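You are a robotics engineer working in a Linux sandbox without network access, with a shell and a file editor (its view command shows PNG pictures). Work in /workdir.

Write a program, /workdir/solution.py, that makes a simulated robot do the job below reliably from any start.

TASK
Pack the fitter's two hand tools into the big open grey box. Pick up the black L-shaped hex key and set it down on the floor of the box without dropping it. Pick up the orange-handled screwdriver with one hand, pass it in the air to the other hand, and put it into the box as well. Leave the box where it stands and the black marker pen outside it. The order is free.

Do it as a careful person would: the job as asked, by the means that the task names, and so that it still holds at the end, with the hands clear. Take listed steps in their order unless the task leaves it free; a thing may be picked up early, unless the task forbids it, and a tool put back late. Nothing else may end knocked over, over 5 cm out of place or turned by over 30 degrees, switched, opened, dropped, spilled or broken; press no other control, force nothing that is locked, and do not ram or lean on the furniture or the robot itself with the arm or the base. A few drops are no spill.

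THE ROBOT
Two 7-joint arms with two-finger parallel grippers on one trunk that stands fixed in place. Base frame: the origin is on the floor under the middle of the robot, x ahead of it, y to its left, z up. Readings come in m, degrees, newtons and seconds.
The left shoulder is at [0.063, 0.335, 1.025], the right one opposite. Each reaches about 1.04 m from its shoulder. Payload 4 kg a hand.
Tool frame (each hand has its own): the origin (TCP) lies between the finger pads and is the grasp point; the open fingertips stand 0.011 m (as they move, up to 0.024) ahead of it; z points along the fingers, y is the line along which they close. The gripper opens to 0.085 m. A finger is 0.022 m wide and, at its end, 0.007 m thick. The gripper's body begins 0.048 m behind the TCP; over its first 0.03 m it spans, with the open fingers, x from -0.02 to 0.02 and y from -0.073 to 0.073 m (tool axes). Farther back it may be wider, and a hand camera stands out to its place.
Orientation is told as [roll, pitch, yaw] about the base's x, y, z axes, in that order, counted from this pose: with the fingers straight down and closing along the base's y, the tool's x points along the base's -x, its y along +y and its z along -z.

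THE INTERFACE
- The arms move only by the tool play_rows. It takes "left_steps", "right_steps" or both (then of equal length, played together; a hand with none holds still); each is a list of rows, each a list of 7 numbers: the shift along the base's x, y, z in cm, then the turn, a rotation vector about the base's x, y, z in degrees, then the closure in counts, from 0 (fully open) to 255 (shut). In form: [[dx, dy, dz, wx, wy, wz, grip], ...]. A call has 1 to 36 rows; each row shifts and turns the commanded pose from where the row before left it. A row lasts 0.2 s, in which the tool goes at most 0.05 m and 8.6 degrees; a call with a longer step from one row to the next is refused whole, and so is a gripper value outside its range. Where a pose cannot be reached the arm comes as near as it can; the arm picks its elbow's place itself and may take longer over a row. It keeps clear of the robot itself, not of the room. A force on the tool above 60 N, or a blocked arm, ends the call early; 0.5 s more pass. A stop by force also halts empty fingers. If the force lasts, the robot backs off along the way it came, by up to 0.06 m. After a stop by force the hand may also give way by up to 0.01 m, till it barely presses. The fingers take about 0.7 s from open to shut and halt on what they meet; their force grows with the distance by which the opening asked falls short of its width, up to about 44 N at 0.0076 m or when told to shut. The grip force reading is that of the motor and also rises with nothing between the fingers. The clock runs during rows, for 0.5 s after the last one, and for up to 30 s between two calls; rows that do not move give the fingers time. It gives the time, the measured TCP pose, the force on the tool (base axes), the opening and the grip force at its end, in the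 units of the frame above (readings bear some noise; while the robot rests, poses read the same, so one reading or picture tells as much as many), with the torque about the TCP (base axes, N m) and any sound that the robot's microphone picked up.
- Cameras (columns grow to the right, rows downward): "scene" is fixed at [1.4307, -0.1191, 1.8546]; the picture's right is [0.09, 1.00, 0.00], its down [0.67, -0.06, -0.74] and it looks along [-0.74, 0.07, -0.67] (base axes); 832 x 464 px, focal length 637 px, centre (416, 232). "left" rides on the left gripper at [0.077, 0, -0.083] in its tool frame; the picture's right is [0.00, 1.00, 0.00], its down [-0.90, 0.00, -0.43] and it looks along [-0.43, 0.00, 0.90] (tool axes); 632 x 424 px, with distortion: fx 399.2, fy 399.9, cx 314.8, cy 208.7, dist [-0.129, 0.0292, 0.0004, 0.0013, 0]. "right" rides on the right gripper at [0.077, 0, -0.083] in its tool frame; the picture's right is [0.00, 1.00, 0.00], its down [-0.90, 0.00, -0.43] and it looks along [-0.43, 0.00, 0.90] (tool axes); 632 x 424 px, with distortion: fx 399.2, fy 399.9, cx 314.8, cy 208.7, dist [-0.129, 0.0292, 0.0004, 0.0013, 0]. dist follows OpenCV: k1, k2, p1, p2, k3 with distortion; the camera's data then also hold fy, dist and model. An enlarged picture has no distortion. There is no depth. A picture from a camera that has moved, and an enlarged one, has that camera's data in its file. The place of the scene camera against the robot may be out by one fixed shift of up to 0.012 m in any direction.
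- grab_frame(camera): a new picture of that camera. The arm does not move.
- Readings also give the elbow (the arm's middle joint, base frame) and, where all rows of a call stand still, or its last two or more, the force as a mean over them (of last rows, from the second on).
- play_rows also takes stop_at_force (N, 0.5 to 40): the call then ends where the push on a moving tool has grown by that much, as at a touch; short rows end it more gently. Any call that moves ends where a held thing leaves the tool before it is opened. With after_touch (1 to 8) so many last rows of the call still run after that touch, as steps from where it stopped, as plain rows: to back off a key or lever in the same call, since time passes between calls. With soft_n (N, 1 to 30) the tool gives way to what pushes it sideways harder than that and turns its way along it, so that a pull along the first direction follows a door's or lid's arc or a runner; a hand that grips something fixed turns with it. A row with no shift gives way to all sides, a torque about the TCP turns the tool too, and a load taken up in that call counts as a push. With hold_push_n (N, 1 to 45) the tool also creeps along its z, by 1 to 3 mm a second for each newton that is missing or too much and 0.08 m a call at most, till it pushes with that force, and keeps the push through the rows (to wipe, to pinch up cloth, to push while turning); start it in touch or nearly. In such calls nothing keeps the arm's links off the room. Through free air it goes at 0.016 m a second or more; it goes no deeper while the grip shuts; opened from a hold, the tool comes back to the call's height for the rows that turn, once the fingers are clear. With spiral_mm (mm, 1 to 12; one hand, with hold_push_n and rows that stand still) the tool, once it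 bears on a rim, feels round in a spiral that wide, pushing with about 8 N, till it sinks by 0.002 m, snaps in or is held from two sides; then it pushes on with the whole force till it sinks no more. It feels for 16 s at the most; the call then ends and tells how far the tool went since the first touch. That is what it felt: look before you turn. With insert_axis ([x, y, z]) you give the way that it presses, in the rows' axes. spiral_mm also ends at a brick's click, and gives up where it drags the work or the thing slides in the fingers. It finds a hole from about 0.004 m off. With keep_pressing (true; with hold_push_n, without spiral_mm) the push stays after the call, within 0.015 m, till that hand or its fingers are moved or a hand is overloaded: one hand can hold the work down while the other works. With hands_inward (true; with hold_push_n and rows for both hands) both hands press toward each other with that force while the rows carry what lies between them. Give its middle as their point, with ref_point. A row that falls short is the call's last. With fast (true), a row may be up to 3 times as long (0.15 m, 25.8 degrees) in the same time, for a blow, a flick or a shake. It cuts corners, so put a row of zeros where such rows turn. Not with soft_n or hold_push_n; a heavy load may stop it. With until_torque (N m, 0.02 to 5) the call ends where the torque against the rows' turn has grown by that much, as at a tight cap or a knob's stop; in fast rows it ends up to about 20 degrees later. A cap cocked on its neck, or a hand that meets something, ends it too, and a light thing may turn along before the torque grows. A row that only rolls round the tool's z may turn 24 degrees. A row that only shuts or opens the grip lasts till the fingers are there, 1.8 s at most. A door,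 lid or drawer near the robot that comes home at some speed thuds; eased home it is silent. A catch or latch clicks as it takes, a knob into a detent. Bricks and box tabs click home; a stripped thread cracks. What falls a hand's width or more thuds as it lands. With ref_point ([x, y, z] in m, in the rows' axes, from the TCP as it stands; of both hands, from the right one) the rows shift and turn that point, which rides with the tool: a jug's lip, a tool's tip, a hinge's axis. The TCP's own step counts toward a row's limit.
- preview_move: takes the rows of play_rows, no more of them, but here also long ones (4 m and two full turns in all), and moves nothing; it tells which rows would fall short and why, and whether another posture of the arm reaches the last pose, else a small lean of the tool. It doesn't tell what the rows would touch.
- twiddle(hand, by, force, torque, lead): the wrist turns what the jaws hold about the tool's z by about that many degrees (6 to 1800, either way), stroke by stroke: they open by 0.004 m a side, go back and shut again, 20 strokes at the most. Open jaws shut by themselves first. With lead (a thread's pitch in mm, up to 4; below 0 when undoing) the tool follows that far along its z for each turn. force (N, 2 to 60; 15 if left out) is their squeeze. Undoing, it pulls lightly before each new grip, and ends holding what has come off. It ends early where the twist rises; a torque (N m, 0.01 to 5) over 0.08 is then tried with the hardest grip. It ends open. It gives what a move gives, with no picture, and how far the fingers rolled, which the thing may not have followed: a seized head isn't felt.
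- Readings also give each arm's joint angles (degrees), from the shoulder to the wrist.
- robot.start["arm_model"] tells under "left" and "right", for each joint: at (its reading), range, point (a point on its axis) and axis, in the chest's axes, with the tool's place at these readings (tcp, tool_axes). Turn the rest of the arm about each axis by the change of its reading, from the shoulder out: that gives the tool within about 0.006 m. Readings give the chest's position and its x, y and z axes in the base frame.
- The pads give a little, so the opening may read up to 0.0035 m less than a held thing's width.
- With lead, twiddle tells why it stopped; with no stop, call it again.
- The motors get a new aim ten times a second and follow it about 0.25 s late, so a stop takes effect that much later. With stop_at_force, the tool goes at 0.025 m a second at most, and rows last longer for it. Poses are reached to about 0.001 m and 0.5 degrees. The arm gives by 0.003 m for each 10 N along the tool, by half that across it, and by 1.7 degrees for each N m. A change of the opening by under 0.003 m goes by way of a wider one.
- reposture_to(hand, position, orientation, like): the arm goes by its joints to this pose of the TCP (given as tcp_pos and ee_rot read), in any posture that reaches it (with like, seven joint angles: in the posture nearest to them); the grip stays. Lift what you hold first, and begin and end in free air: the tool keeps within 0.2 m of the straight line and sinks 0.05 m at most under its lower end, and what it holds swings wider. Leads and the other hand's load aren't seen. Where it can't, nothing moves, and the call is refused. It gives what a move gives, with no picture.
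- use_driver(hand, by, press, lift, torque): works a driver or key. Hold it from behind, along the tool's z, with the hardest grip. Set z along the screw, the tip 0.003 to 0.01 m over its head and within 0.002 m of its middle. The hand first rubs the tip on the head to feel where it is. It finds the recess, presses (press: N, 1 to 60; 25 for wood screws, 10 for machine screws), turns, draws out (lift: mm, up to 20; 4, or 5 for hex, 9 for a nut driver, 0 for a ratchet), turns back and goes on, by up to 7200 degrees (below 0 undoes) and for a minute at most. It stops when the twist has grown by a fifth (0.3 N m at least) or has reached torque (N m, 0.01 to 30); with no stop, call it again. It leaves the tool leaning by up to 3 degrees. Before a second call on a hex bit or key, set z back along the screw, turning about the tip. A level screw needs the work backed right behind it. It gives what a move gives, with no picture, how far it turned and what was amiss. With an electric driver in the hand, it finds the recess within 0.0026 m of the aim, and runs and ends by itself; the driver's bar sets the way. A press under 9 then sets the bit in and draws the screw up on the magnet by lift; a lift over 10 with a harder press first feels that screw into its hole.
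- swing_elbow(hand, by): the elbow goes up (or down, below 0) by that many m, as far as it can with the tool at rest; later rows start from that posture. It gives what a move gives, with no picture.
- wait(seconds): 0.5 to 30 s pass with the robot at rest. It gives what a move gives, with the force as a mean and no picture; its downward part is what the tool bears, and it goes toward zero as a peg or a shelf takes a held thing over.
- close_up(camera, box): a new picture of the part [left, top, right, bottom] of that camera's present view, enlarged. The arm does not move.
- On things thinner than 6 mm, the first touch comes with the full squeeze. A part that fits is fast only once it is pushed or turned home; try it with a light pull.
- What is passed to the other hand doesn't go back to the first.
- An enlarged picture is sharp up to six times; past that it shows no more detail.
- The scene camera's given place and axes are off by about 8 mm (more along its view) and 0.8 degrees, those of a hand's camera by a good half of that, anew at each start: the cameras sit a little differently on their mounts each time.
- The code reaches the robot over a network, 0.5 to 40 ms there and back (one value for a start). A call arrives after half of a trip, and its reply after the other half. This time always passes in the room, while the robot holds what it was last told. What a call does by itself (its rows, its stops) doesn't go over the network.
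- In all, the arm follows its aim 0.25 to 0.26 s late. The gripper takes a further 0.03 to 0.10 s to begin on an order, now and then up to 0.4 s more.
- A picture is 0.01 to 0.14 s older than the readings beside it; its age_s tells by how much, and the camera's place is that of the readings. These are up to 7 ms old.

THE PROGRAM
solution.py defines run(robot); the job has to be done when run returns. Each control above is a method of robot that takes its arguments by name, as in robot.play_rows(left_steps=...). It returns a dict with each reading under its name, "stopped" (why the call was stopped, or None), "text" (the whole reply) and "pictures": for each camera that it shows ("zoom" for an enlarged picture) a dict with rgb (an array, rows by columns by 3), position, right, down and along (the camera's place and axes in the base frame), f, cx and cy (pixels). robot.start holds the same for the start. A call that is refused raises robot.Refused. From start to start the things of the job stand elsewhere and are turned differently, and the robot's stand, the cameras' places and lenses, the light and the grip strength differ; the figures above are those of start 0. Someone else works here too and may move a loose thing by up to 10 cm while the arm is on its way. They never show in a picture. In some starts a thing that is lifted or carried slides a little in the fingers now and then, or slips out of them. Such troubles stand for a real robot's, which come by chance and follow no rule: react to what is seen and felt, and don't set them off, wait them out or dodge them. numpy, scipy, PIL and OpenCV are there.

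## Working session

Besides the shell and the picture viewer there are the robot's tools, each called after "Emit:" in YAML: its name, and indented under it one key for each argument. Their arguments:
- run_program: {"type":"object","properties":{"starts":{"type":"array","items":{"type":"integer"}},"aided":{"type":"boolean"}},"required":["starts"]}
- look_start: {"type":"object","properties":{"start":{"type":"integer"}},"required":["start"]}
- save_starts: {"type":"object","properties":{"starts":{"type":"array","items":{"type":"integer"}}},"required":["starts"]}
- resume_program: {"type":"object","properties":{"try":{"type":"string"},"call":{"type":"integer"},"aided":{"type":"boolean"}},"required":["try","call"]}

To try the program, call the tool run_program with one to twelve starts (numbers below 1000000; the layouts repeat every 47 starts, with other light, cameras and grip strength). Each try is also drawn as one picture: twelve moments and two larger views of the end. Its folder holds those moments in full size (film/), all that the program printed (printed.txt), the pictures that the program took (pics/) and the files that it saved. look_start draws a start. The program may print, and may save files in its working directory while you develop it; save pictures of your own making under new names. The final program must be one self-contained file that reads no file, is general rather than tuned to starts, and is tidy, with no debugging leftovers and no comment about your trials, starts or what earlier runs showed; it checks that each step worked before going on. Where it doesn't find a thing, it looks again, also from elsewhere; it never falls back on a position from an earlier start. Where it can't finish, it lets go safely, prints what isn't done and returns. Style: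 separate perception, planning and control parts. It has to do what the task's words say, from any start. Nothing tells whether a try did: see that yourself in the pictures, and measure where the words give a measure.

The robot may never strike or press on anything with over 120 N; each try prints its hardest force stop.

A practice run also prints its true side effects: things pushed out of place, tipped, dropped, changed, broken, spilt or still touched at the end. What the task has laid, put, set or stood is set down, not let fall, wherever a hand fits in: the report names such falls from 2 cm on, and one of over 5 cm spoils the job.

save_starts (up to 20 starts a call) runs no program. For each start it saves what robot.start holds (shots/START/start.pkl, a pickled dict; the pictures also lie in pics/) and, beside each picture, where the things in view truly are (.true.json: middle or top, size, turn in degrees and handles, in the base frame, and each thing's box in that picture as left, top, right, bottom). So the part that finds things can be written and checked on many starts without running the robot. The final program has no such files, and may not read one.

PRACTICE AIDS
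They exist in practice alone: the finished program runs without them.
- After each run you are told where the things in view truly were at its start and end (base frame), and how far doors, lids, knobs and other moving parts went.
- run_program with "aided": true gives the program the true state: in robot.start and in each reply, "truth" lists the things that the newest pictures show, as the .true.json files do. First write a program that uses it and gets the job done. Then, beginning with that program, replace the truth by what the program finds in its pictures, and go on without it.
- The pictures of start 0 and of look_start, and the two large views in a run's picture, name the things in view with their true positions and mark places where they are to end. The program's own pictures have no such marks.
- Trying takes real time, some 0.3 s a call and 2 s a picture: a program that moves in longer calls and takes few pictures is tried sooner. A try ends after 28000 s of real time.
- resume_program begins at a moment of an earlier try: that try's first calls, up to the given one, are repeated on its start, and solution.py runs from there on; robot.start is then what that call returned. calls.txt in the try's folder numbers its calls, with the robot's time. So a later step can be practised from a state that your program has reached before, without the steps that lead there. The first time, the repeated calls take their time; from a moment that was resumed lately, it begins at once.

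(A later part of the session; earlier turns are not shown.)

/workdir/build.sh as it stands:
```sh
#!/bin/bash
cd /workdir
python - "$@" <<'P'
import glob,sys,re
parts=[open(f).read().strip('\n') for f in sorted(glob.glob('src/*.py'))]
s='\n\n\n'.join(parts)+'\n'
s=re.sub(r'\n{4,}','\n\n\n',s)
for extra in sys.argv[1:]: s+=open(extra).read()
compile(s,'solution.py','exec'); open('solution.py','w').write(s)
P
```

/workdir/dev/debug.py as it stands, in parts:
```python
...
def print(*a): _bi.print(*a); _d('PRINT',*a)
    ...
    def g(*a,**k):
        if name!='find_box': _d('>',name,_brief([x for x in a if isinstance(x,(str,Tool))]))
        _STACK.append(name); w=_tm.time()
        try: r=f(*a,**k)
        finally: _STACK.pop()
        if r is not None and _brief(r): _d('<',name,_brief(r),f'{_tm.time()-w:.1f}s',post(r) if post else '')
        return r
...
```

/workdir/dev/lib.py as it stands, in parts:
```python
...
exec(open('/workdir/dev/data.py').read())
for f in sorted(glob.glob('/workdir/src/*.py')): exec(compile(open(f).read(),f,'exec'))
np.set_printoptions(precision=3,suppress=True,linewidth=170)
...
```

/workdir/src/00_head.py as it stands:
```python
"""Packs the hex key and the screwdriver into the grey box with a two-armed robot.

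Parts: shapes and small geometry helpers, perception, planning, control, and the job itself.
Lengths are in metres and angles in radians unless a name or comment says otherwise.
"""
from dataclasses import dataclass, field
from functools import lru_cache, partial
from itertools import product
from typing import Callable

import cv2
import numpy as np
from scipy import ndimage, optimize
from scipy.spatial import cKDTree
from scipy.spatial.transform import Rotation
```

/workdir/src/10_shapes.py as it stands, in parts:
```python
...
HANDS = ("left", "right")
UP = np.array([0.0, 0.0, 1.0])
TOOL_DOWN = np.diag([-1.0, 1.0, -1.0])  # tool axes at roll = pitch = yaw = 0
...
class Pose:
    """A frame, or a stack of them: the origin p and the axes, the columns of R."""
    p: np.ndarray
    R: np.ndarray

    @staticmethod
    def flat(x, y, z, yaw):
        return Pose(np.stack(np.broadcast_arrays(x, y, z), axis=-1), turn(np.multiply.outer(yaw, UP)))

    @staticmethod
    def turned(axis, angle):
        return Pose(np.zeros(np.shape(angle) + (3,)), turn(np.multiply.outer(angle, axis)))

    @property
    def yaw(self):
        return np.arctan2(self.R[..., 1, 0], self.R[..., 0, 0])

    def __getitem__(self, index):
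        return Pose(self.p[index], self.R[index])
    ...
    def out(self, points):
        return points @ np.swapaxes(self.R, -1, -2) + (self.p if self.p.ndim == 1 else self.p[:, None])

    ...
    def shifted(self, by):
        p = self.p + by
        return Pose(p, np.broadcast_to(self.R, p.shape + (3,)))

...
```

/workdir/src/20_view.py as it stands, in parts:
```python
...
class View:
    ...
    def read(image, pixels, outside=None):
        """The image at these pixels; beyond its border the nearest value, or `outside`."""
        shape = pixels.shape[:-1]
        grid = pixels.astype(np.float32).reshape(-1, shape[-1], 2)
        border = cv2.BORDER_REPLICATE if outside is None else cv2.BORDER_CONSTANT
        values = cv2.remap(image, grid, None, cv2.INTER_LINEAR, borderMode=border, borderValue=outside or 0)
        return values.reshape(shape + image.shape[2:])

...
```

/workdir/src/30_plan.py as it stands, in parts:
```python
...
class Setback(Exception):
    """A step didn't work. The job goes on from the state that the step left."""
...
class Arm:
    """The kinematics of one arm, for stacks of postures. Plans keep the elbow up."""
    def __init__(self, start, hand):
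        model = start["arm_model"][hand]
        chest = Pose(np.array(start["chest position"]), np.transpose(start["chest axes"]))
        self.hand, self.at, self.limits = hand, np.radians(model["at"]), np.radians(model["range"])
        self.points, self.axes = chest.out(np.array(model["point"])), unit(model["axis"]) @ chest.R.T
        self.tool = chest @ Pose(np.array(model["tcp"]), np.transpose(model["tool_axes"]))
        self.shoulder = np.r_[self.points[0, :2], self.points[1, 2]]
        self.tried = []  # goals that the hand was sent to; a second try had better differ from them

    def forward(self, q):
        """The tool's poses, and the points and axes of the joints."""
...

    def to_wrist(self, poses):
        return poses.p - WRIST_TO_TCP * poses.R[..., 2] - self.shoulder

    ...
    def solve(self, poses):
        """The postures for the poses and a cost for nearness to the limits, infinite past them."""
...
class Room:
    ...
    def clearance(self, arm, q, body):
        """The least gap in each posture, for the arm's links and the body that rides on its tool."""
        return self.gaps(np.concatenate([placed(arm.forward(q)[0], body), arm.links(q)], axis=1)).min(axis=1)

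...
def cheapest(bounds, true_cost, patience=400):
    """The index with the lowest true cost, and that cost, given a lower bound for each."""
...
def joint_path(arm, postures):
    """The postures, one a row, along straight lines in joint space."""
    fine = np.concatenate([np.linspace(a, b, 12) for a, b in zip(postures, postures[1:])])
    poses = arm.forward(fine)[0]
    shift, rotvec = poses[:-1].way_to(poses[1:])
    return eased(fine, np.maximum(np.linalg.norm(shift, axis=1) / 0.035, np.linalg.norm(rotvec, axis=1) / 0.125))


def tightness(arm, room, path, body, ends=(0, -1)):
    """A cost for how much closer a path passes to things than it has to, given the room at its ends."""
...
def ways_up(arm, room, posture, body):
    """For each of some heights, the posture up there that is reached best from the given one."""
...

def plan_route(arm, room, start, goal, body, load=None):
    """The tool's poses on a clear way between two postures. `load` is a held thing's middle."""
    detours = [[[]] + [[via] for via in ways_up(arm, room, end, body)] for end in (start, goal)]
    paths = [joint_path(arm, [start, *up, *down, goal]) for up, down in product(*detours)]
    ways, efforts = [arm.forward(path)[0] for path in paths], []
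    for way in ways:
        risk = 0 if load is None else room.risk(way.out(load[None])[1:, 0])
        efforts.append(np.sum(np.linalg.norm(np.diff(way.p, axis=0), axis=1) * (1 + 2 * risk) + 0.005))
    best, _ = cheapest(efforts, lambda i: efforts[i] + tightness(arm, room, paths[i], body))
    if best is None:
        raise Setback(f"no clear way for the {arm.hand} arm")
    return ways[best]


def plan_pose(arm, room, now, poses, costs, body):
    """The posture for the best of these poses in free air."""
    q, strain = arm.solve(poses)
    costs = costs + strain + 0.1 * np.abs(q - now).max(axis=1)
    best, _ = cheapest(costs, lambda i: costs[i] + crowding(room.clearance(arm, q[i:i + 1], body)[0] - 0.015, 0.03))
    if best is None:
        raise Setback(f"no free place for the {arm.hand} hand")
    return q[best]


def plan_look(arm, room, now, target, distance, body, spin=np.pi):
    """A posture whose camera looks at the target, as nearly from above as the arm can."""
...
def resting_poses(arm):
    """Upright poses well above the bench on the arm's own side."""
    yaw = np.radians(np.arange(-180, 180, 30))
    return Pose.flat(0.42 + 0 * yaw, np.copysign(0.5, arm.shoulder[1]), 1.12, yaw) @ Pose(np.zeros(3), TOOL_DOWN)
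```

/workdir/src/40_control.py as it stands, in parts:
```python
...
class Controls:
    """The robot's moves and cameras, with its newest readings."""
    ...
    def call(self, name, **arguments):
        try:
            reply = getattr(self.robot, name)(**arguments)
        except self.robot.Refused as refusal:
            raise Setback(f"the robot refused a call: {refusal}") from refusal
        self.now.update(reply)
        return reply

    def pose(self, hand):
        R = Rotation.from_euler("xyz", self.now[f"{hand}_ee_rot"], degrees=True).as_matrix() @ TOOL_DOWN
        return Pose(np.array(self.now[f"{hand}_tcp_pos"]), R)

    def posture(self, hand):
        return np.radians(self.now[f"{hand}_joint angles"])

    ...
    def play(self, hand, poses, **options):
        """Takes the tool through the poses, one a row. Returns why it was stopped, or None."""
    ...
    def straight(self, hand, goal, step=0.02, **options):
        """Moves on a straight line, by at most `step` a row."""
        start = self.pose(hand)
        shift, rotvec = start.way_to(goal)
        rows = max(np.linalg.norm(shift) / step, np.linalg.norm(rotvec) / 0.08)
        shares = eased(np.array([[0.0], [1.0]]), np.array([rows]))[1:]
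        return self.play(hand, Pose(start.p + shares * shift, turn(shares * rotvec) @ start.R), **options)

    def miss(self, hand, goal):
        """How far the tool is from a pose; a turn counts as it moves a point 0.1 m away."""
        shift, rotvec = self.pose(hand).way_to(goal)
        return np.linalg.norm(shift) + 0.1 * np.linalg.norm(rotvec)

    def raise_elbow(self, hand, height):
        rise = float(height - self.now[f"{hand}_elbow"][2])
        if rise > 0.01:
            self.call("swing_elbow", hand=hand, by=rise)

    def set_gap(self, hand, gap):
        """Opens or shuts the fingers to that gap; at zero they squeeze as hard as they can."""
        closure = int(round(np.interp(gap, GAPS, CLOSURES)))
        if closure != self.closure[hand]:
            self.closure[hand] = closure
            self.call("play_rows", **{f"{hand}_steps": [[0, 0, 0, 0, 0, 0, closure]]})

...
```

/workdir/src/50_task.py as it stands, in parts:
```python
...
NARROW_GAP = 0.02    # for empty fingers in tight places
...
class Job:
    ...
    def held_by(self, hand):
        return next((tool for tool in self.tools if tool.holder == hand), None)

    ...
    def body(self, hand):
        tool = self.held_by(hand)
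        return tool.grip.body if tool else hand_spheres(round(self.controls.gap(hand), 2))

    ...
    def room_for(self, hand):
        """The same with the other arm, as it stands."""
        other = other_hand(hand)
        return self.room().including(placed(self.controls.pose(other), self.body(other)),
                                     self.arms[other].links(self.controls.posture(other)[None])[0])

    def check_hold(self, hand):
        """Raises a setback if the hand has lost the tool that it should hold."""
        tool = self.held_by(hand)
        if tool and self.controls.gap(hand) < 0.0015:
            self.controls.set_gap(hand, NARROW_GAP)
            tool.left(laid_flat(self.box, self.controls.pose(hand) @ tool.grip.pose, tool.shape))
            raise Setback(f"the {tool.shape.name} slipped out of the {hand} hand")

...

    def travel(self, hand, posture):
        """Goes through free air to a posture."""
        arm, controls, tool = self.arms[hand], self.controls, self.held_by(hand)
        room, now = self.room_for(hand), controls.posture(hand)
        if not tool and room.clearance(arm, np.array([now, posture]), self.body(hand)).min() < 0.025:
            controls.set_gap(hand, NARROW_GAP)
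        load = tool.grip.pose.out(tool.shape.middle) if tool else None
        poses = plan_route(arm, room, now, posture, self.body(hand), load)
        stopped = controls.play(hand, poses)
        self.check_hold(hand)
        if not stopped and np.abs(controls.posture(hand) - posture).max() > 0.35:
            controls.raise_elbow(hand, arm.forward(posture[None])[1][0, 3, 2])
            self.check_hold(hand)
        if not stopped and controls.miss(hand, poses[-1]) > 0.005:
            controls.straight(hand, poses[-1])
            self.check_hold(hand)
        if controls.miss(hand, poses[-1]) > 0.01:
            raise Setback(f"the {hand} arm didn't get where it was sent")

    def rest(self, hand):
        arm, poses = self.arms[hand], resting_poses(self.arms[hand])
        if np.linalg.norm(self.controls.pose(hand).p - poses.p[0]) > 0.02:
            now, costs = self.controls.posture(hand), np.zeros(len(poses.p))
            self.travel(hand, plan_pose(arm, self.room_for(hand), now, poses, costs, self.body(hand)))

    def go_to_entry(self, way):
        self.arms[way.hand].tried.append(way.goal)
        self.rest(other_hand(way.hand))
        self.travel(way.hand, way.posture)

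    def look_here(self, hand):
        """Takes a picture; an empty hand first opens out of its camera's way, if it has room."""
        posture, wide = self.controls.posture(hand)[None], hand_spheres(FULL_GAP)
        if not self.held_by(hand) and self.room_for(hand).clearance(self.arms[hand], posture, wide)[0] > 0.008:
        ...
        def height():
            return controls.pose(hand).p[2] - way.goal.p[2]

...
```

```bash
cd /workdir; python dev/sum.py '012_*'; grep -B8 -A8 "didn't get" runs/012_start19/dbg.txt | cut -c1-330; grep -B7 -A8 "met something" runs/012_start12/dbg.txt | cut -c1-200
```

```text
012_start0: [l0.18/l12/0.036|r0.43/l12/0.036]; pick K; still 0.65/0.3; put l c0.04 l12; [l3.18/l12/-0.016|r1.81/l0/-0.016]; pick S; still 0.81/0.3; held 0.84/11.6/-1.9; put l c0.68 l0
012_start11: [l1.11/l24/0.036|r8.00/l0/0.036]; pick K; still 0.64/0.6; put l c0.58 l24; [l11.17/l45/0.017|r4.17/l10/-0.016]; pick S; still 0.69/0.7; held 0.71/10.0/-1.4; put l c1.78 l26
012_start12: [l1.45/l0/0.021|r1.27/l0/0.021]; pick K; still 0.59/0.2; put r c0.05 l0; [l0.97/l12/-0.016|r0.72/l0/-0.016]; pick S; !right hand met something on its way to the screwdriver.; [l0.97/l12/-0.016|r0.73/l0/-0.016]; pick S; !screwdriver lies elsewhere than it seemed to.; [l1.25/l12/-0.069|r0.82/l0/-0.016]; pick S; still 0.80/0.6; held 0.78/11.4/-3.4; put l c0.48 l0
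012_start13: [l0.58/l12/0.036|r2.97/l24/0.036]; pick K; still 0.80/0.7; put l c0.42 l16; [l11.34/l45/0.017|r2.86/l0/-0.016]; pick S; still 0.76/1.0; held 0.78/12.5/-2.7; put l c0.96 l24
012_start15: [l4.26/l34/0.036|r8.83/l24/0.052]; pick K; still 0.66/0.7; put l c2.86 l35; [l8.37/l16/-0.016|r8.00/l0/-0.016]; pick S; still 0.77/0.3; held 0.86/10.8/-3.4; put l c3.79 l39
012_start17: [l0.54/l12/0.036|r9.03/l24/0.036]; pick K; still 0.67/1.1; put l c0.41 l16; [l8.13/l12/-0.016|r2.52/l0/-0.016]; pick S; still 0.78/0.5; held 0.82/14.3/-5.1; put l c1.47 l23
012_start18: [l0.70/l0/0.036|r1.59/l12/0.036]; pick K; still 0.23/2.5; !hex key isn't between the fingers.; [l0.64/l0/0.036|r1.59/l12/0.036]; pick K; !hex key isn't where it was.; search K; [l0.43/l12/0.036|r1.59/l12/0.036]; pick K; still 0.78/0.4; put l c0.14 l12; !!#50 tstopped in row 6 (left hand): the held thing left the tool; the commanded pose is now the measured one; [r1.32/l0/-0.016]; pick S; still 0.76/1.0; held 0.77/8.7/-2.4; put l c0.66 l16
012_start19: [l0.03/l0/0.036|r1.46/l0/0.036]; pick K; still 0.87/1.5; put l c0.03 l0; [l3.49/l16/-0.016|r1.66/l0/-0.016]; pick S; still 0.81/0.5; held 0.78/9.2/-3.0; put l c0.65 l10; !left arm didn't get where it was sent.; put l c0.98 l0; !left arm didn't get where it was sent.; put l c1.01 l0
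012_start7: [l0.20/l12/0.036|r0.22/l12/0.036]; pick K; still 0.82/1.6; put l c0.08 l12; [l1.97/l0/-0.016|r0.62/l0/-0.016]; pick S; still 0.80/0.3; held 0.87/12.3/-2.0; put l c0.50 l0
   #62 t157.8 play r n11 f p[ 0.5285 -0.3508  0.999 ] gap 0.0465 F[0.3, 0.3, 0.0] q[ -2  34  24  75 -31  92  48] 
 way A(left c0.65 [0.7318 0.2831 0.8312] lean 10 q[ 7 49  0 33  6 90 54])
 > put_down screwdriver
   #63 t161.0 play r n10 f p[ 0.4189 -0.4993  1.119 ] gap 0.0465 F[0.2, 0.4, 0.2] q[ 2 12 36 81 -8 89 34] 
   #64 t169.2 play l n36 f p[0.6603 0.0317 1.0694] gap 0.029 F[-0.2, 0.2, -0.3] q[  -5   67 -108   50 -107  -92  132] 
   #65 t171.3 play l n12 f p[0.6866 0.1687 1.0705] gap 0.029 F[-0.1, -0.1, -0.5] q[  -6   67 -116   43  -88 -111  176]  left hand out of reach, approached as far as the arm can: row 6 (row 6: joint 7 at its end (1 is at the shoulder); short by 0.023 m and 6.0 degrees)
   #66 t172.1 swin l n0 f p[0.6866 0.1686 1.0704] gap 0.029 F[0.6, -0.2, -1.5] q[  -6   67 -116   43  -88 -111  176]  left hand out of reach, approached as far as the arm can: row 1
   #67 t172.8 play l n9 f p[0.6865 0.1687 1.0695] gap 0.029 F[0.1, 0.4, 0.3] q[  -6   68 -119   43  -85 -112  176]  left hand out of reach, approached as far as the arm can: row 1 (row 1: joint 7 at its end (1 is at the shoulder); short by 0.005 m and 1.0 degrees)
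 PRINT Setback: the left arm didn't get where it was sent.
 way A(left c0.98 [0.633  0.1735 0.8283] lean 0 q[  15   42    0   47    0   91 -120])
 > put_down screwdriver
   #68 t179.3 play l n36 f p[ 0.8792 -0.0634  1.3487] gap 0.029 F[0.8, -0.5, -0.4] q[  0  66 -96  42 -84 -18 175]  left hand out of reach, approached as far as the arm can: row 20 (row 20: joint 7 at its end (1 is at the shoulder); short by 0.013 m and 3.0 degrees)
   #69 t182.5 play l n18 f p[ 0.8596 -0.06    1.3308] gap 0.029 F[0.2, 0.0, -0.7] q[ 42  65 -75   2 -36 -58 129]  left hand out of reach, approached as far as the arm can: row 8 (row 8: joint 4 at its end (1 is at the shoulder); short by 0.003 m and 7.0 degrees)
   #70 t185.6 swin l n0 f p[ 0.8596 -0.0602  1.3306] gap 0.029 F[-0.5, -0.2, -0.4] q[ 42  65 -74   2 -37 -58 129]  left hand out of reach, approached as far as the arm can: row 1
   #71 t187.8 play l n30 f p[ 0.8345 -0.035   1.2966] gap 0.029 F[-0.6, -0.2, -2.0] q[ 43  65 -82   2 -30 -69 121]  left hand out of reach, approached as far as the arm can: row 5 (row 5: joint 4 at its end (1 is at the shoulder); short by 0.013 m and 5.0 degrees)
 PRINT Setback: the left arm didn't get where it was sent.
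 way A(left c1.01 [0.5959 0.2219 0.8283] lean 0 q[11 34  0 62  0 84 19])
 > put_down screwdriver
   #72 t197.3 play l n36 f p[0.6078 0.2058 1.0837] gap 0.029 F[0.0, 0.4, -1.6] q[18 34 14 53 -9 92 25] 
   #73 t198.4 play l n3 f p[0.5962 0.222  1.0353] gap 0.029 F[-0.4, 0.3, -1.2] q[18 34 14 62 -8 85 24] 
   #74 t206.8 play l n12 f5 p[0.5955 0.2224 0.8369] gap 0.029 F[-0.4, -0.7, -1.3] q[ 18  44  12  82 -10  55  27] 
   #75 t209.6 play l n30 f3 p[0.5956 0.2224 0.8292] gap 0.029 F[-0.3, -0.7, 0.2] q[ 18  44  12  83 -10  54  27] stopped in row 11 (left hand): TOUCH; 
   #76 t210.5 play l n1 f p[0.5955 0.2223 0.8291] gap 0.0431 F[0.1, 0.6, 0.0] q[ 18  44  12  83 -10  54  27] 
   #77 t212.0 play l n5 f p[0.5962 0.2231 0.842 ] gap 0.0431 F[-0.8, -0.3, -0.3] q[ 18  43  12  82 -10  56  27] 
   #40 t107.5 swin r n0 f p[ 0.484  -0.2932  0.9231] gap 0.0853 F[0.6, -0.1, -0.1] q[ -8  25 -18 100   9  56  84] 
   #41 grab_frame {'camera': 'right'}
   SEEN screwdriver [0.85] S([ 0.4849 -0.3094  0.8155] yaw -83.7 z1 sc 0.41) err mm [-1.1  0.6  0.5] true yaw -83.0 tilt 0
   #42 t109.8 play r n1 f p[ 0.484  -0.2932  0.923 ] gap 0.0446 F[0.9, 0.3, -0.5] q[ -8  25 -18 100   9  56  84] 
   #43 t111.0 play r n3 f p[ 0.482  -0.2929  0.9216] gap 0.0446 F[0.2, 0.4, -0.3] q[ -8  24 -18 102   9  55  83] 
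   #44 t114.9 play r n7 f5 p[ 0.4838 -0.2938  0.8471] gap 0.0446 F[1.3, -0.1, 0.1] q[ -6  32 -16 107  12  43  80] stopped in row 6 (right hand): TOUCH; 
   #45 t116.6 play r n6 f p[ 0.4833 -0.2941  0.9235] gap 0.0446 F[0.6, 0.4, -1.5] q[ -8  25 -18 101   9  56  83] 
 PRINT Setback: the right hand met something on its way to the screwdriver.
 > plan_picks screwdriver
 < plan_picks A(left c0.97 [ 0.483  -0.2917  0.8238] lean 12 q[52 60  0 32 -6 78 32]) (-0.016, 0, 0) A(right c0.73 [ 0.4832 -0.2935  0.822 ] lean 0 q[  5  23   0 101   0  55 -88]) (-0.016, 0, 0) 6.8s 
 > pick screwdriver
   #46 t125.8 play r n29 f p[ 0.483  -0.2928  0.9205] gap 0.0446 F[0.5, 0.4, 0.0] q[ 23  24  25 102 -12  56 -77] 
   #47 t126.9 play r n1 f p[ 0.4832 -0.2928  0.9206] gap 0.0851 F[-0.2, 0.0, 0.2] q[ 23  24  24 102 -12  56 -77] 
   #48 grab_frame {'camera': 'right'}
   SEEN screwdriver [0.67] S([ 0.4797 -0.3745  0.8155] yaw -87.6 z1 sc 0.11) err mm [0.7 0.5 0.5] true yaw -88.0 tilt 0
 PRINT Setback: the screwdriver lies elsewhere than it seemed to.
```

View /workdir/runs/012_start19/film.png

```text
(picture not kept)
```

```bash
cd /workdir; grep -A18 "> plan_pass" runs/012_start19/dbg.txt | cut -c1-250; grep -B9 -A9 "left the tool" runs/012_start18/dbg.txt | cut -c1-190
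```

```text
 > plan_pass screwdriver
 < plan_pass G((-0.069, 0, 0) [0.069 0.    0.008] ax [1. 0. 0.]) A(right c1.10 [ 0.5145 -0.3103  0.9078] lean 25 q[-16  34   0  74 -20  88  39]) A(left c1.10 [ 0.5605 -0.2819  0.9034] lean 65 q[  35   42    0  104 -126   40 -120]) 3.8s 
 > pass_on screwdriver
   #53 t137.1 play r n7 f p[ 0.5158 -0.3104  0.9082] gap 0.027 F[0.1, 0.0, -1.5] q[  2  37  23  88 -34  77  52] 
   #54 t145.0 play l n36 f p[ 0.5298 -0.1955  0.9458] gap 0.0853 F[0.6, -0.3, 0.0] q[  21   44  -21  104 -131   30 -105] 
   #55 grab_frame {'camera': 'right'}
   #56 grab_frame {'camera': 'left'}
   cal left 6 [-0.0011 -0.0002  0.0003 -0.0067  0.0028 -0.0065]
   HELD S([ 0.4976 -0.3115  0.8968] yaw -161.5 z1 sc 0.78) apart 9.2 tilt -3.0 err mm [-0.4  2.5 -3.2] true yaw -160.0 tilt 24
   #57 t147.2 play l n1 f p[ 0.5297 -0.1953  0.9459] gap 0.0525 F[-0.5, -0.1, -0.3] q[  21   44  -21  104 -131   30 -105] 
   #58 t148.3 play l n3 f p[ 0.5295 -0.1985  0.9456] gap 0.0525 F[0.7, -0.5, 0.4] q[  22   44  -20  103 -131   30 -103] 
   #59 t152.8 play l n7 f5 p[ 0.5613 -0.2828  0.9043] gap 0.0525 F[-0.6, 0.0, 0.9] q[  29   55  -20   87 -132   24 -104] 
   #60 t153.9 play l n1 f p[ 0.5614 -0.2824  0.9038] gap 0.029 F[-0.8, -0.1, 0.6] q[  29   55  -20   87 -132   24 -104] 
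   #61 t155.0 play r n1 f p[ 0.5157 -0.3104  0.9079] gap 0.0465 F[-0.5, 0.5, -0.2] q[  2  37  23  88 -34  77  52] 
   #62 t157.8 play r n11 f p[ 0.5285 -0.3508  0.999 ] gap 0.0465 F[0.3, 0.3, 0.0] q[ -2  34  24  75 -31  92  48] 
 way A(left c0.65 [0.7318 0.2831 0.8312] lean 10 q[ 7 49  0 33  6 90 54])
 > put_down screwdriver
   #63 t161.0 play r n10 f p[ 0.4189 -0.4993  1.119 ] gap 0.0465 F[0.2, 0.4, 0.2] q[ 2 12 36 81 -8 89 34] 
   #64 t169.2 play l n36 f p[0.6603 0.0317 1.0694] gap 0.029 F[-0.2, 0.2, -0.3] q[  -5   67 -108   50 -107  -92  132] 
   STILL S([ 0.4732 -0.11    0.8025] yaw 7.5 z-1 sc 0.78) apart 0.4 err mm [-0.4 -0.5  0.5] true yaw -172.0 tilt 0
   #44 t135.5 play l n1 f p[ 0.5113 -0.1051  0.826 ] gap 0.0059 F[-0.2, 1.0, 2.3] q[ 43  61  10  47 -17  81 139] 
   #45 t137.1 play l n4 f p[ 0.5104 -0.1046  0.8326] gap 0.0054 F[-0.1, 0.5, 0.3] q[ 43  61  10  47 -17  82 139] 
   #46 t139.2 play l n8 f p[ 0.511  -0.1054  0.9039] gap 0.0054 F[-0.1, 0.0, -1.0] q[ 42  58   9  40 -16  91 136] 
 way A(left c0.14 [0.7572 0.1632 0.8304] lean 12 q[13 49  0 34  0 85  2])
 > put_down hex key
   #47 t146.5 play l n31 f p[0.737  0.1696 1.0369] gap 0.0054 F[0.5, 0.0, -0.2] q[ 23  51  39  34 -32  89  12] 
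   #48 t148.1 swin l n0 f p[0.7369 0.1693 1.0374] gap 0.0054 F[-0.3, 0.6, -0.5] q[ 23  51  38  34 -31  89  11] 
   #49 t156.5 play l n12 f5 p[0.7548 0.1623 0.8385] gap 0.0054 F[0.2, -0.2, 0.6] q[ 26  60  34  54 -34  62  18] 
   #50 t158.2 play l n30 f3 p[0.7557 0.1614 0.8359] gap 0.0 F[-0.6, 0.7, 0.0] q[ 26  60  34  53 -34  63  18] stopped in row 6 (left hand): the held thing left the tool; the commanded pose is
   #51 t159.2 play l n1 f p[0.7558 0.1614 0.8358] gap 0.0138 F[0.2, 0.0, 0.1] q[ 26  60  34  53 -34  63  18] 
   #52 t160.7 play l n5 f p[0.7538 0.1622 0.8473] gap 0.0138 F[0.5, -0.2, -0.3] q[ 26  59  34  53 -34  64  18] 
   #53 t164.3 play l n15 f p[0.7357 0.1687 1.0347] gap 0.0138 F[-0.9, -0.2, -0.7] q[ 23  51  37  35 -31  88  12] 
   #54 t165.6 play l n1 f p[0.7362 0.1692 1.0352] gap 0.0852 F[-0.6, 0.1, 0.0] q[ 23  51  37  34 -31  88  12] 
   #55 grab_frame {'camera': 'left'}
   SEEN hex key [1.0] S([0.7931 0.1582 0.8065] yaw 166.4 z-1 sc 0.57) err mm [-0.7  2.7  0.5] true yaw -13.0 tilt 0
 > plan_picks screwdriver
 < plan_picks - A(right c1.32 [ 0.5729 -0.4825  0.822 ] lean 0 q[ -17   36    0   78    0   65 -144]) (-0.016, 0, 0) 2.6s 
 > pick screwdriver
```

```bash
cd /workdir; for d in runs/01[012]_*; do echo $d $(grep "< plan_pass" $d/dbg.txt | grep -o "q\[[^]]*\]" | tr '\n' ' ') '| real' $(grep -A12 "> pass_on" $d/dbg.txt | grep -B3 -m1 grab_frame | grep -o " [lr] n[0-9]* .*q\[[^]]*\]" | sed 's/ f .*q/ q/' | tail -1); done | tr -s ' '; python - <<'E'
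import pickle
s,L=pickle.load(open('/workdir/runs/012_start19/log.pkl','rb')); print(s['arm_model']['left']['range'])
E
```

```text
runs/010_start1 q[-23 55 0 48 -33 108 42] q[ 37 42 0 75 -47 32 156] | real l n30 q[ 28 44 -18 75 -24 26 142]
runs/010_start14 q[ 22 46 0 66 -48 73 15] q[ -19 36 0 88 -46 77 -157] | real l n0 q[ -3 37 26 89 -56 87 -148]
runs/010_start16 q[-23 55 0 48 -33 108 42] q[ 37 42 0 75 -47 32 156] | real l n30 q[ 28 44 -18 74 -24 27 142]
runs/010_start3 q[-28 46 0 68 -38 94 51] q[ 37 42 0 74 -46 32 156] | real l n0 q[ 37 42 0 74 -47 32 157]
runs/011_start10 q[-12 41 0 61 -15 98 52] q[ 39 40 0 111 -145 40 -113] | real l n0 q[ 33 40 -9 111 -149 37 -106]
runs/011_start2 q[-17 62 0 34 -37 111 31] q[ 24 53 0 53 -48 60 162] | real l n30 q[ 19 54 -13 53 -36 56 157]
runs/011_start4 q[ -23 33 0 70 -41 96 -155] q[ 32 31 0 74 -46 57 -12] | real l n24 q[ 25 32 -11 73 -38 54 -17]
runs/011_start5 q[ -19 48 0 53 -42 96 -159] q[ 27 45 0 60 -46 61 -9] | real l n25 q[ 26 45 -3 59 -44 60 -10]
runs/011_start6 q[-23 56 0 47 -33 109 41] q[ 37 42 0 74 -46 32 156] | real l n31 q[ 29 44 -14 74 -30 28 146]
runs/011_start7 q[-25 34 0 91 -41 81 41] q[ 29 43 0 73 -52 52 0] | real l n26 q[ 39 44 20 73 -66 61 6]
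runs/011_start8 q[ -28 29 0 100 -57 56 -156] q[ 26 57 0 48 -52 66 22] | real l n32 q[ 21 58 -16 48 -38 62 17]
runs/011_start9 q[ -30 32 0 84 -45 79 -155] q[ 32 44 0 61 -48 59 3] | real l n27 q[ 40 45 18 62 -61 65 9]
runs/012_start0 q[-33 49 0 88 -50 92 54] q[ 38 50 0 43 -20 72 146] | real l n0 q[ 35 51 -10 42 -12 71 142]
runs/012_start11 q[ 3 42 0 103 -93 57 -129] q[ 6 24 0 97 -40 47 34] | real l n16 q[ -3 24 -12 97 -33 44 28]
runs/012_start12 q[-25 48 0 62 -31 103 47] q[ 40 38 0 83 -51 27 159] | real l n0 q[ 38 38 -4 83 -46 26 157]
runs/012_start13 q[ -31 24 0 108 -57 56 -151] q[ 28 50 0 63 -56 60 28] | real l n29 q[ 32 50 8 63 -62 64 31]
runs/012_start15 q[ 23 24 0 90 -16 44 126] q[ -9 51 0 90 -67 82 66] | real l n19 q[ -5 51 8 90 -71 87 68]
runs/012_start17 q[ -9 38 0 66 -22 88 32] q[ 20 49 0 88 -91 55 -144] | real l n32 q[ 33 51 24 88 -101 69 -146]
runs/012_start18 q[ -30 32 0 84 -45 79 -155] q[ 32 44 0 61 -48 59 3] | real l n28 q[ 40 45 17 61 -60 65 8]
runs/012_start19 q[-16 34 0 74 -20 88 39] q[ 35 42 0 104 -126 40 -120] | real l n36 q[ 21 44 -21 104 -131 30 -105]
runs/012_start7 q[-33 49 0 88 -50 92 54] q[ 38 50 0 43 -20 72 146] | real l n27 q[ 35 51 -10 43 -12 71 142]
[[-175.0, 175.0], [-126.0, 126.0], [-175.0, 175.0], [2.0, 145.0], [-175.0, 175.0], [-117.0, 117.0], [-175.0, 175.0]]
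```

```bash
cd /workdir; cat > solution.py <<'E'
import numpy as np, pickle
def show(r,tag):
    for t in r.get('truth') or []:
        if 'key' in t['name']: print(tag,{k:t[k] for k in t if k in('centre','yaw','tilt','size')},r['left_tcp_pos'],r['left_ee_rot'],r['left_finger_gap'],r['left_wrist_force'])
def run(robot):
    show(robot.grab_frame(camera='left'),'now')
    robot.close_up(camera='left',box=[150,200,480,424])
    for i in range(9):
        r=robot.play_rows(left_steps=[[0,0,-0.1,0,0,0,255],[0,0,0,0,0,0,255]]); print(r['stopped'])
        show(robot.grab_frame(camera='left'),i)
E
sed -n 46,52p runs/012_start18/calls.txt | cut -c1-150
```

```text
46 139.2 s play_rows
47 146.5 s play_rows
48 148.1 s swing_elbow
49 156.5 s play_rows
50 158.2 s play_rows
51 159.2 s play_rows
52 160.7 s play_rows
```

Emit:
resume_program:
  try: "012_start18"
  call: 49
  aided: true

```text
start 18: the program crashed; ended at 155 s after 1 calls; force stops 0; side effects: hex key is still touched; picture: runs/013_start18/film.png
truly, at the start (base frame, m): hex key middle [0.575, -0.162, 0.802], turned -175.0 degrees; grey tote middle [0.812, 0.144, 0.89], turned -175.0 degrees; cross screwdriver middle [0.585, -0.48, 0.815], turned 17.0 degrees
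truly, at the end (base frame, m): hex key middle [0.754, 0.177, 0.809], turned -15.0 degrees; grey tote middle [0.812, 0.144, 0.89], turned -175.0 degrees; cross screwdriver middle [0.585, -0.48, 0.815], turned 17.0 degrees; top left drawer middle [0.651, 0.027, 0.647], slid to 0.0 (shut 0.0, open 0.38); amber charger hood middle [0.768, -0.177, 0.873], turned to -0.0 degrees (shut 0.0, open 80.0); red charger probe middle [0.768, -0.229, 0.856], slid to 0.0 (shut 0.0, open 0.013); middle left drawer middle [0.646, 0.027, 0.471], slid to 0.0 (shut 0.0, open 0.38); red tester probe middle [0.772, -0.52, 0.856], slid to 0.0 (shut 0.0, open 0.013); marker pen middle [1.06, -0.155, 0.809], turned -20.0 degrees; black charge dial middle [0.847, -0.278, 0.849], turned to 0.0 degrees (shut 0.0, open 90.0)
truly, parts that move: red tester probe slides from 0 (shut) to 13 (open) mm: 0 at the start, 0 to 0 on the way, 0 at the end; amber charger hood turns from 0 (shut) to 80 (open) degrees: -0 at the start, -0 to -0 on the way, -0 at the end; red charger probe slides from 0 (shut) to 13 (open) mm: 0 at the start, 0 to 0 on the way, 0 at the end; orange charge button slides from 0 (shut) to 3 (open) mm: -0 at the start, -0 to -0 on the way, -0 at the end; black charge dial turns from 0 (shut) to 90 (open) degrees: 0 at the start, 0 to 0 on the way, 0 at the end; top left drawer slides from 0 (shut) to 380 (open) mm: 0 at the start, 0 to 0 on the way, 0 at the end; middle left drawer slides from 0 (shut) to 380 (open) mm: 0 at the start, 0 to 0 on the way, 0 at the end
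Traceback (most recent call last):
  File "solution.py", line 6, in run
    show(robot.grab_frame(camera='left'),'now')
    ~~~~^^^^^^^^^^^^^^^^^^^^^^^^^^^^^^^^^^^^^^^
  File "solution.py", line 4, in show
    if 'key' in t['name']: print(tag,{k:t[k] for k in t if k in('centre','yaw','tilt','size')},r['left_tcp_pos'],r['left_ee_rot'],r['left_finger_gap'],r['left_wrist_force'])
                                                                                               ~^^^^^^^^^^^^^^^^
KeyError: 'left_tcp_pos'
```

```bash
cd /workdir; cat > solution.py <<'E'
import numpy as np, pickle
def show(r,g,tag):
    for t in g.get('truth') or []:
        if 'key' in t['name']: print(tag,{k:t[k] for k in t if k in('centre','yaw','tilt','size')},r['left_tcp_pos'],r['left_ee_rot'],r['left_finger_gap'],r['left_wrist_force'])
def run(robot):
    show(robot.start,robot.grab_frame(camera='left'),'now')
    robot.close_up(camera='left',box=[170,180,470,424])
    for i in range(7):
        r=robot.play_rows(left_steps=[[0,0,-0.12,0,0,0,255],[0,0,0,0,0,0,255]]); print(r['stopped'])
        show(r,robot.grab_frame(camera='left'),i)
E
```

```text
(no output)
```

Emit:
resume_program:
  try: "012_start18"
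  call: 49
  aided: true

```text
start 18: the program ran to its end; ended at 163 s after 16 calls; force stops 0; side effects: hex key is still touched; picture: runs/014_start18/film.png
truly, at the start (base frame, m): hex key middle [0.575, -0.162, 0.802], turned -175.0 degrees; grey tote middle [0.812, 0.144, 0.89], turned -175.0 degrees; cross screwdriver middle [0.585, -0.48, 0.815], turned 17.0 degrees
truly, at the end (base frame, m): hex key middle [0.754, 0.181, 0.806], turned -12.0 degrees; grey tote middle [0.812, 0.144, 0.89], turned -175.0 degrees; cross screwdriver middle [0.585, -0.48, 0.815], turned 17.0 degrees; top left drawer middle [0.651, 0.027, 0.647], slid to 0.0 (shut 0.0, open 0.38); amber charger hood middle [0.768, -0.177, 0.873], turned to -0.0 degrees (shut 0.0, open 80.0); red charger probe middle [0.768, -0.229, 0.856], slid to 0.0 (shut 0.0, open 0.013); middle left drawer middle [0.646, 0.027, 0.471], slid to 0.0 (shut 0.0, open 0.38); red tester probe middle [0.772, -0.52, 0.856], slid to 0.0 (shut 0.0, open 0.013); marker pen middle [1.06, -0.155, 0.809], turned -20.0 degrees; black charge dial middle [0.847, -0.278, 0.849], turned to 0.0 degrees (shut 0.0, open 90.0)
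truly, parts that move: top left drawer slides from 0 (shut) to 380 (open) mm: 0 at the start, 0 to 0 on the way, 0 at the end; amber charger hood turns from 0 (shut) to 80 (open) degrees: -0 at the start, -0 to -0 on the way, -0 at the end; red charger probe slides from 0 (shut) to 13 (open) mm: 0 at the start, 0 to 0 on the way, 0 at the end; middle left drawer slides from 0 (shut) to 380 (open) mm: 0 at the start, 0 to 0 on the way, 0 at the end; red tester probe slides from 0 (shut) to 13 (open) mm: 0 at the start, 0 to 0 on the way, 0 at the end; black charge dial turns from 0 (shut) to 90 (open) degrees: 0 at the start, 0 to 0 on the way, 0 at the end
now {'centre': [0.754, 0.177, 0.809], 'size': [0.095, 0.036, 0.005], 'yaw': -14.0, 'tilt': 21} [0.7557, 0.1621, 0.8386] [0.0, 11.8, 165.0] 0.0052 [0.6, -0.3, 0.6]
stopped in row 2 (left hand): the held thing left the tool; the commanded pose is now the measured one
0 {'centre': [0.754, 0.181, 0.806], 'size': [0.095, 0.036, 0.005], 'yaw': -12.0, 'tilt': 0} [0.7555, 0.1622, 0.8358] [0.0, 11.7, 165.0] 0.0 [-0.6, 0.2, -0.6]
None
1 {'centre': [0.754, 0.181, 0.806], 'size': [0.095, 0.036, 0.005], 'yaw': -12.0, 'tilt': 0} [0.7558, 0.1621, 0.8345] [0.0, 11.7, 165.0] 0.0 [-0.4, -0.1, 0.9]
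None
2 {'centre': [0.754, 0.181, 0.806], 'size': [0.095, 0.036, 0.005], 'yaw': -12.0, 'tilt': 0} [0.7558, 0.1621, 0.8345] [0.0, 11.7, 165.0] 0.0 [0.0, -0.9, 1.7]
None
3 {'centre': [0.754, 0.181, 0.806], 'size': [0.095, 0.036, 0.005], 'yaw': -12.0, 'tilt': 0} [0.7558, 0.1621, 0.8345] [0.0, 11.8, 165.0] 0.0 [-0.5, 0.3, 3.9]
None
4 {'centre': [0.754, 0.181, 0.806], 'size': [0.095, 0.036, 0.005], 'yaw': -12.0, 'tilt': 0} [0.7557, 0.1621, 0.8344] [0.0, 11.8, 165.0] 0.0 [-1.0, 0.7, 5.4]
None
5 {'centre': [0.754, 0.181, 0.806], 'size': [0.095, 0.036, 0.005], 'yaw': -12.0, 'tilt': 0} [0.7557, 0.1621, 0.8344] [-0.1, 11.9, 165.0] 0.0 [-0.6, 0.6, 7.1]
None
6 {'centre': [0.754, 0.181, 0.806], 'size': [0.095, 0.036, 0.005], 'yaw': -12.0, 'tilt': 0} [0.7558, 0.1621, 0.8344] [0.0, 11.8, 165.0] 0.0 [-2.5, 0.7, 6.7]
```

```bash
cd /workdir; ls runs/014_start18/pics | head; python - <<'E'
import cv2,glob,numpy as np
f=sorted(glob.glob('/workdir/runs/014_start18/pics/*.png')); 
ims=[cv2.imread(x) for x in f[:6]]; print([ (x.split('/')[-1],i.shape) for x,i in zip(f,ims)])
z=[i for x,i in zip(f,ims) if 'zoom' in x][0]
cv2.imwrite('/workdir/dev/a.png',np.clip(z*1.8,0,255).astype(np.uint8))
E
```

```text
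069_left.json
069_left.png
070_zoom.json
070_zoom.png
072_left.json
072_left.png
074_left.json
074_left.png
076_left.json
076_left.png
[('069_left.png', (424, 632, 3)), ('070_zoom.png', (421, 632, 3)), ('072_left.png', (424, 632, 3)), ('074_left.png', (424, 632, 3)), ('076_left.png', (424, 632, 3)), ('078_left.png', (424, 632, 3))]
```

View /workdir/dev/a.png

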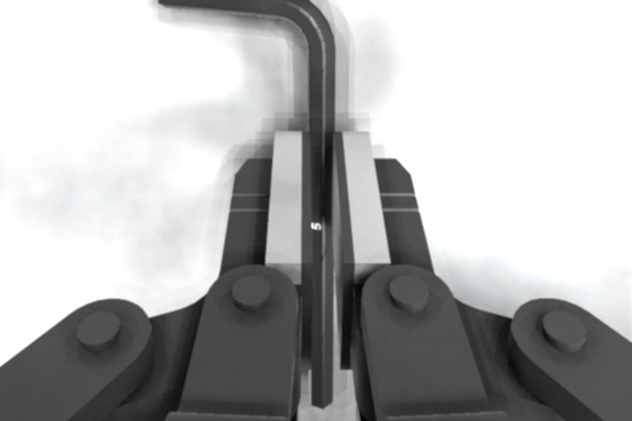

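```bash
cd /workdir; cat > dev/ed.py <<'E'
def sub(f,a,b):
    f='/workdir/src/'+f; s=open(f).read(); assert s.count(a)==1,(f,a,s.count(a)); open(f,'w').write(s.replace(a,b))
def between(f,a,b,new):
    f='/workdir/src/'+f; s=open(f).read(); assert s.count(a)==1,(a,s.count(a)); i=s.index(a); j=s.index(b,i) if b else len(s); open(f,'w').write(s[:i]+new+s[j:])
H,SH,TO,VI,FI,MA,P,G,C,T='00_head.py 10_shapes.py 12_tools.py 20_view.py 22_find.py 24_map.py 30_plan.py 32_grasp.py 40_control.py 50_task.py'.split()
E
python - <<'E'
exec(open('/workdir/dev/ed.py').read())
between(P,'def plan_route','def plan_pose','''def plan_route(arm, room, start, goal, body, load=None):
    """The postures, one a row, on a clear way between two of them. `load` is a held thing's middle."""
    detours = [[[]] + [[via] for via in ways_up(arm, room, end, body)] for end in (start, goal)]
    paths, efforts = [joint_path(arm, [start, *up, *down, goal]) for up, down in product(*detours)], []
    for path in paths:
        poses = arm.forward(path)[0]
        risk = 0 if load is None else room.risk(poses.out(load[None])[1:, 0])
        efforts.append(np.sum(np.linalg.norm(np.diff(poses.p, axis=0), axis=1) * (1 + 2 * risk) + 0.005))
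    best, _ = cheapest(efforts, lambda i: efforts[i] + tightness(arm, room, paths[i], body))
    if best is None:
        raise Setback(f"no clear way for the {arm.hand} arm")
    return paths[best]


def legs_of(path):
    """A path cut into legs in each of which the forearm rolls only a little.

    The robot would rather swing its elbow than roll its forearm; between legs that can be put right.
    """
    rolled = np.cumsum(np.abs(np.diff(path[:, 4], prepend=path[0, 4])))
    legs = 1 + int(rolled[-1] / 0.7)
    return np.split(path, np.searchsorted(rolled, rolled[-1] * np.arange(1, legs) / legs))


''')
between(T,'    def travel(self','    def rest(self','''    def travel(self, hand, posture):
        """Goes through free air to a posture."""
        arm, controls, tool, room = self.arms[hand], self.controls, self.held_by(hand), self.room_for(hand)
        if arm.twisted(controls.posture(hand)):
            self.untwist(hand)
        now = controls.posture(hand)
        if not tool and room.clearance(arm, np.array([now, posture]), self.body(hand)).min() < 0.025:
            controls.set_gap(hand, NARROW_GAP)
        load = tool.grip.pose.out(tool.shape.middle) if tool else None
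        for leg in legs_of(plan_route(arm, room, now, posture, self.body(hand), load)):
            poses, joints, _ = arm.forward(leg)
            stopped = controls.play(hand, poses)
            self.check_hold(hand)
            if not stopped and np.abs(controls.posture(hand) - leg[-1]).max() > 0.35:
                controls.raise_elbow(hand, joints[-1, 3, 2])
            if not stopped and 0.005 < controls.miss(hand, poses[-1]) < 0.03:
                controls.straight(hand, poses[-1])
            self.check_hold(hand)
            if controls.miss(hand, poses[-1]) > 0.01:
                raise Setback(f"the {hand} arm didn't get where it was sent")

    def untwist(self, hand):
        """Takes a hand high above everything and has the robot bring its arm into a plain posture there."""
        arm, controls = self.arms[hand], self.controls
        high = resting_poses(arm).shifted(0.14 * UP)
        controls.straight(hand, controls.pose(hand).shifted(0.1 * UP))
        controls.straight(hand, Pose(high.p[0], controls.pose(hand).R))
        postures, strain = arm.solve(high)
        best = np.argmin(strain + np.abs(postures[:, 6] - controls.posture(hand)[6]))
        controls.reposture(hand, high[best], postures[best])
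        self.check_hold(hand)

''')
sub(P,'''    def to_wrist(self, poses):''','''    @staticmethod
    def twisted(posture):
        """Whether the wrist is bent the other way than in any plan, or the elbow lies out to the side."""
        return posture[5] < -0.1 or abs(posture[2]) > 1.5

    def to_wrist(self, poses):''')
sub(C,'''    def set_gap(self''','''    def reposture(self, hand, goal, posture):
        angles = Rotation.from_matrix(goal.R @ TOOL_DOWN).as_euler("xyz", degrees=True)
        self.call("reposture_to", hand=hand, position=goal.p.tolist(), orientation=angles.tolist(),
                  like=np.degrees(posture).tolist())

    def set_gap(self''')
sub(T,'''        self.check_hold(hand)
        if height() < 0.02 and not touched:''','''        if height() > 0.02:
            self.check_hold(hand)
        elif not touched:''')
E
cat > dev/ex_untwist.py <<'E'

def run(robot):
    job=Job.__new__(Job); 
    start=_pk.load(open('/workdir/runs/012_start19/log.pkl','rb'))[0] if False else None
    print([k for k in robot.start if k not in('text',)][:40])
    job=Job.__new__(Job); c=job.controls=Controls.__new__(Controls); c.robot=robot; c.now=dict(robot.start); c.closure={'left':255,'right':0}
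    job.arms={h:Arm(ARM,h) for h in HANDS}; job.tools=[]
    job.untwist('left'); print(c.now['text'][:600])
E
python - <<'E'
import pickle
s=pickle.load(open('/workdir/runs/012_start19/log.pkl','rb'))[0]
open('/workdir/dev/ex_arm.py','w').write('\nARM='+repr({k:s[k] for k in('arm_model','chest position','chest axes')})+'\n')
E
./build.sh dev/debug.py dev/ex_arm.py dev/ex_untwist.py
```

```text
(no output)
```

Emit:
resume_program:
  try: "012_start19"
  call: 67
  aided: true

```text
start 19: the program crashed; ended at 178 s after 3 calls; force stops 0; side effects: screwdriver is still touched; picture: runs/015_start19/film.png
truly, at the start (base frame, m): hex key middle [0.597, 0.011, 0.802], turned -29.0 degrees; grey tote middle [0.7, 0.231, 0.89], turned 0.0 degrees; cross screwdriver middle [0.519, -0.292, 0.815], turned -155.0 degrees
truly, at the end (base frame, m): hex key middle [0.68, 0.244, 0.806], turned -60.0 degrees; grey tote middle [0.7, 0.231, 0.89], turned 0.0 degrees; cross screwdriver middle [0.584, 0.328, 1.192], turned -33.0 degrees; red tester probe middle [0.722, -0.52, 0.856], slid to 0.0 (shut 0.0, open 0.013)
truly, parts that move: red tester probe slides from 0 (shut) to 13 (open) mm: 0 at the start, 0 to 0 on the way, 0 at the end; amber charger hood turns from 0 (shut) to 80 (open) degrees: -0 at the start, -0 to -0 on the way, -0 at the end; red charger probe slides from 0 (shut) to 13 (open) mm: 0 at the start, 0 to 0 on the way, 0 at the end; orange charge button slides from 0 (shut) to 3 (open) mm: -0 at the start, -0 to -0 on the way, -0 at the end; black charge dial turns from 0 (shut) to 90 (open) degrees: 0 at the start, 0 to 0 on the way, 0 at the end; green test button slides from 0 (shut) to 3 (open) mm: -0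 at the start, -0 to -0 on the way, -0 at the end; top left drawer slides from 0 (shut) to 380 (open) mm: 0 at the start, 0 to 0 on the way, 0 at the end; middle left drawer slides from 0 (shut) to 380 (open) mm: 0 at the start, 0 to 0 on the way, 0 at the end
['stopped', 't', 'left_tcp_pos', 'left_ee_rot', 'left_wrist_force', 'left_moment', 'left_finger_gap', 'left_grip_force', 'left_joint angles', 'left_elbow', 'left hand out of reach, approached as far as the arm can', 'right_tcp_pos', 'right_ee_rot', 'right_wrist_force', 'right_moment', 'right_finger_gap', 'right_grip_force', 'right_joint angles', 'right_elbow', "left joints allow a turn about the tool's z of", 'chest position', 'chest axes', 'truth', 'pictures', 'arm_model']
Traceback (most recent call last):
  File "solution.py", line 1382, in call
    reply = getattr(self.robot, name)(**arguments)
Refused: it found no way there; nothing moved

The above exception was the direct cause of the following exception:

Traceback (most recent call last):
  File "solution.py", line 2031, in run
    job.untwist('left'); print(c.now['text'][:600])
    ~~~~~~~~~~~^^^^^^^^
  File "solution.py", line 1608, in untwist
    controls.reposture(hand, high[best], postures[best])
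    ~~~~~~~~~~~~~~~~~~^^^^^^^^^^^^^^^^^^^^^^^^^^^^^^^^^^
  File "solution.py", line 1457, in reposture
    self.call("reposture_to", hand=hand, position=goal.p.tolist(), orientation=angles.tolist(),
    ~~~~~~~~~^^^^^^^^^^^^^^^^^^^^^^^^^^^^^^^^^^^^^^^^^^^^^^^^^^^^^^^^^^^^^^^^^^^^^^^^^^^^^^^^^^
  File "solution.py", line 1958, in _c
    try: r=_call(self,name,**k)
           ~~~~~^^^^^^^^^^^^^^^
  File "solution.py", line 1384, in call
    raise Setback(f"the robot refused a call: {refusal}") from refusal
<run_path>.Setback: the robot refused a call: it found no way there; nothing moved
```

```bash
cd /workdir; cut -c1-330 runs/015_start19/dbg.txt
```

```text
 PRINT ['stopped', 't', 'left_tcp_pos', 'left_ee_rot', 'left_wrist_force', 'left_moment', 'left_finger_gap', 'left_grip_force', 'left_joint angles', 'left_elbow', 'left hand out of reach, approached as far as the arm can', 'right_tcp_pos', 'right_ee_rot', 'right_wrist_force', 'right_moment', 'right_finger_gap', 'right_grip_force
 #1 t173.8 play l n8 f p[0.6858 0.1701 1.0724] gap 0.0292 F[0.4, -0.3, 0.1] q[  -5   69 -122   43  -83 -114  176]  left hand out of reach, approached as far as the arm can: row 1 (row 1: joint 7 at its end (1 is at the shoulder); short by 0.003 m and 0.0 degrees)
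 #2 t177.6 play l n26 f p[0.5253 0.3673 1.1843] gap 0.0292 F[-0.6, 0.2, 0.4] q[ -43   54 -123   63 -116 -118  175]  left hand out of reach, approached as far as the arm can: row 16 (row 16: joint 6, 7 at its end (1 is at the shoulder); short by 0.01 m and 0.0 degrees)
 REFUSED reposture_to the robot refused a call: it found no way there; nothing moved
```

```bash
cd /workdir; cat > dev/ex_untwist.py <<'E'

def run(robot):
    import time
    job=Job.__new__(Job); c=job.controls=Controls.__new__(Controls); c.robot=robot; c.now=dict(robot.start); c.closure={'left':255,'right':0}
    arm=Arm(ARM,'left')
    high=resting_poses(arm)
    for shift in ((0,0,.14),(0.1,-.3,.12),(0,0,0),(0.1,-.4,0.05)):
        h=high.shifted(np.array(shift)); q,strain=arm.solve(h)
        for i in np.argsort(strain+np.abs(q[:,6]-c.posture('left')[6]))[:11:3]:
            t=time.time()
            try: c.reposture('left',h[i],q[i]); print('OK',shift,np.degrees(q[i]).round(),c.now['left_joint angles'],c.now['t']); return
            except Setback as e: print(shift,np.degrees(q[i]).round(),str(e)[25:],round(time.time()-t,1))
E
./build.sh dev/debug.py dev/ex_arm.py dev/ex_untwist.py
```

```text
(no output)
```

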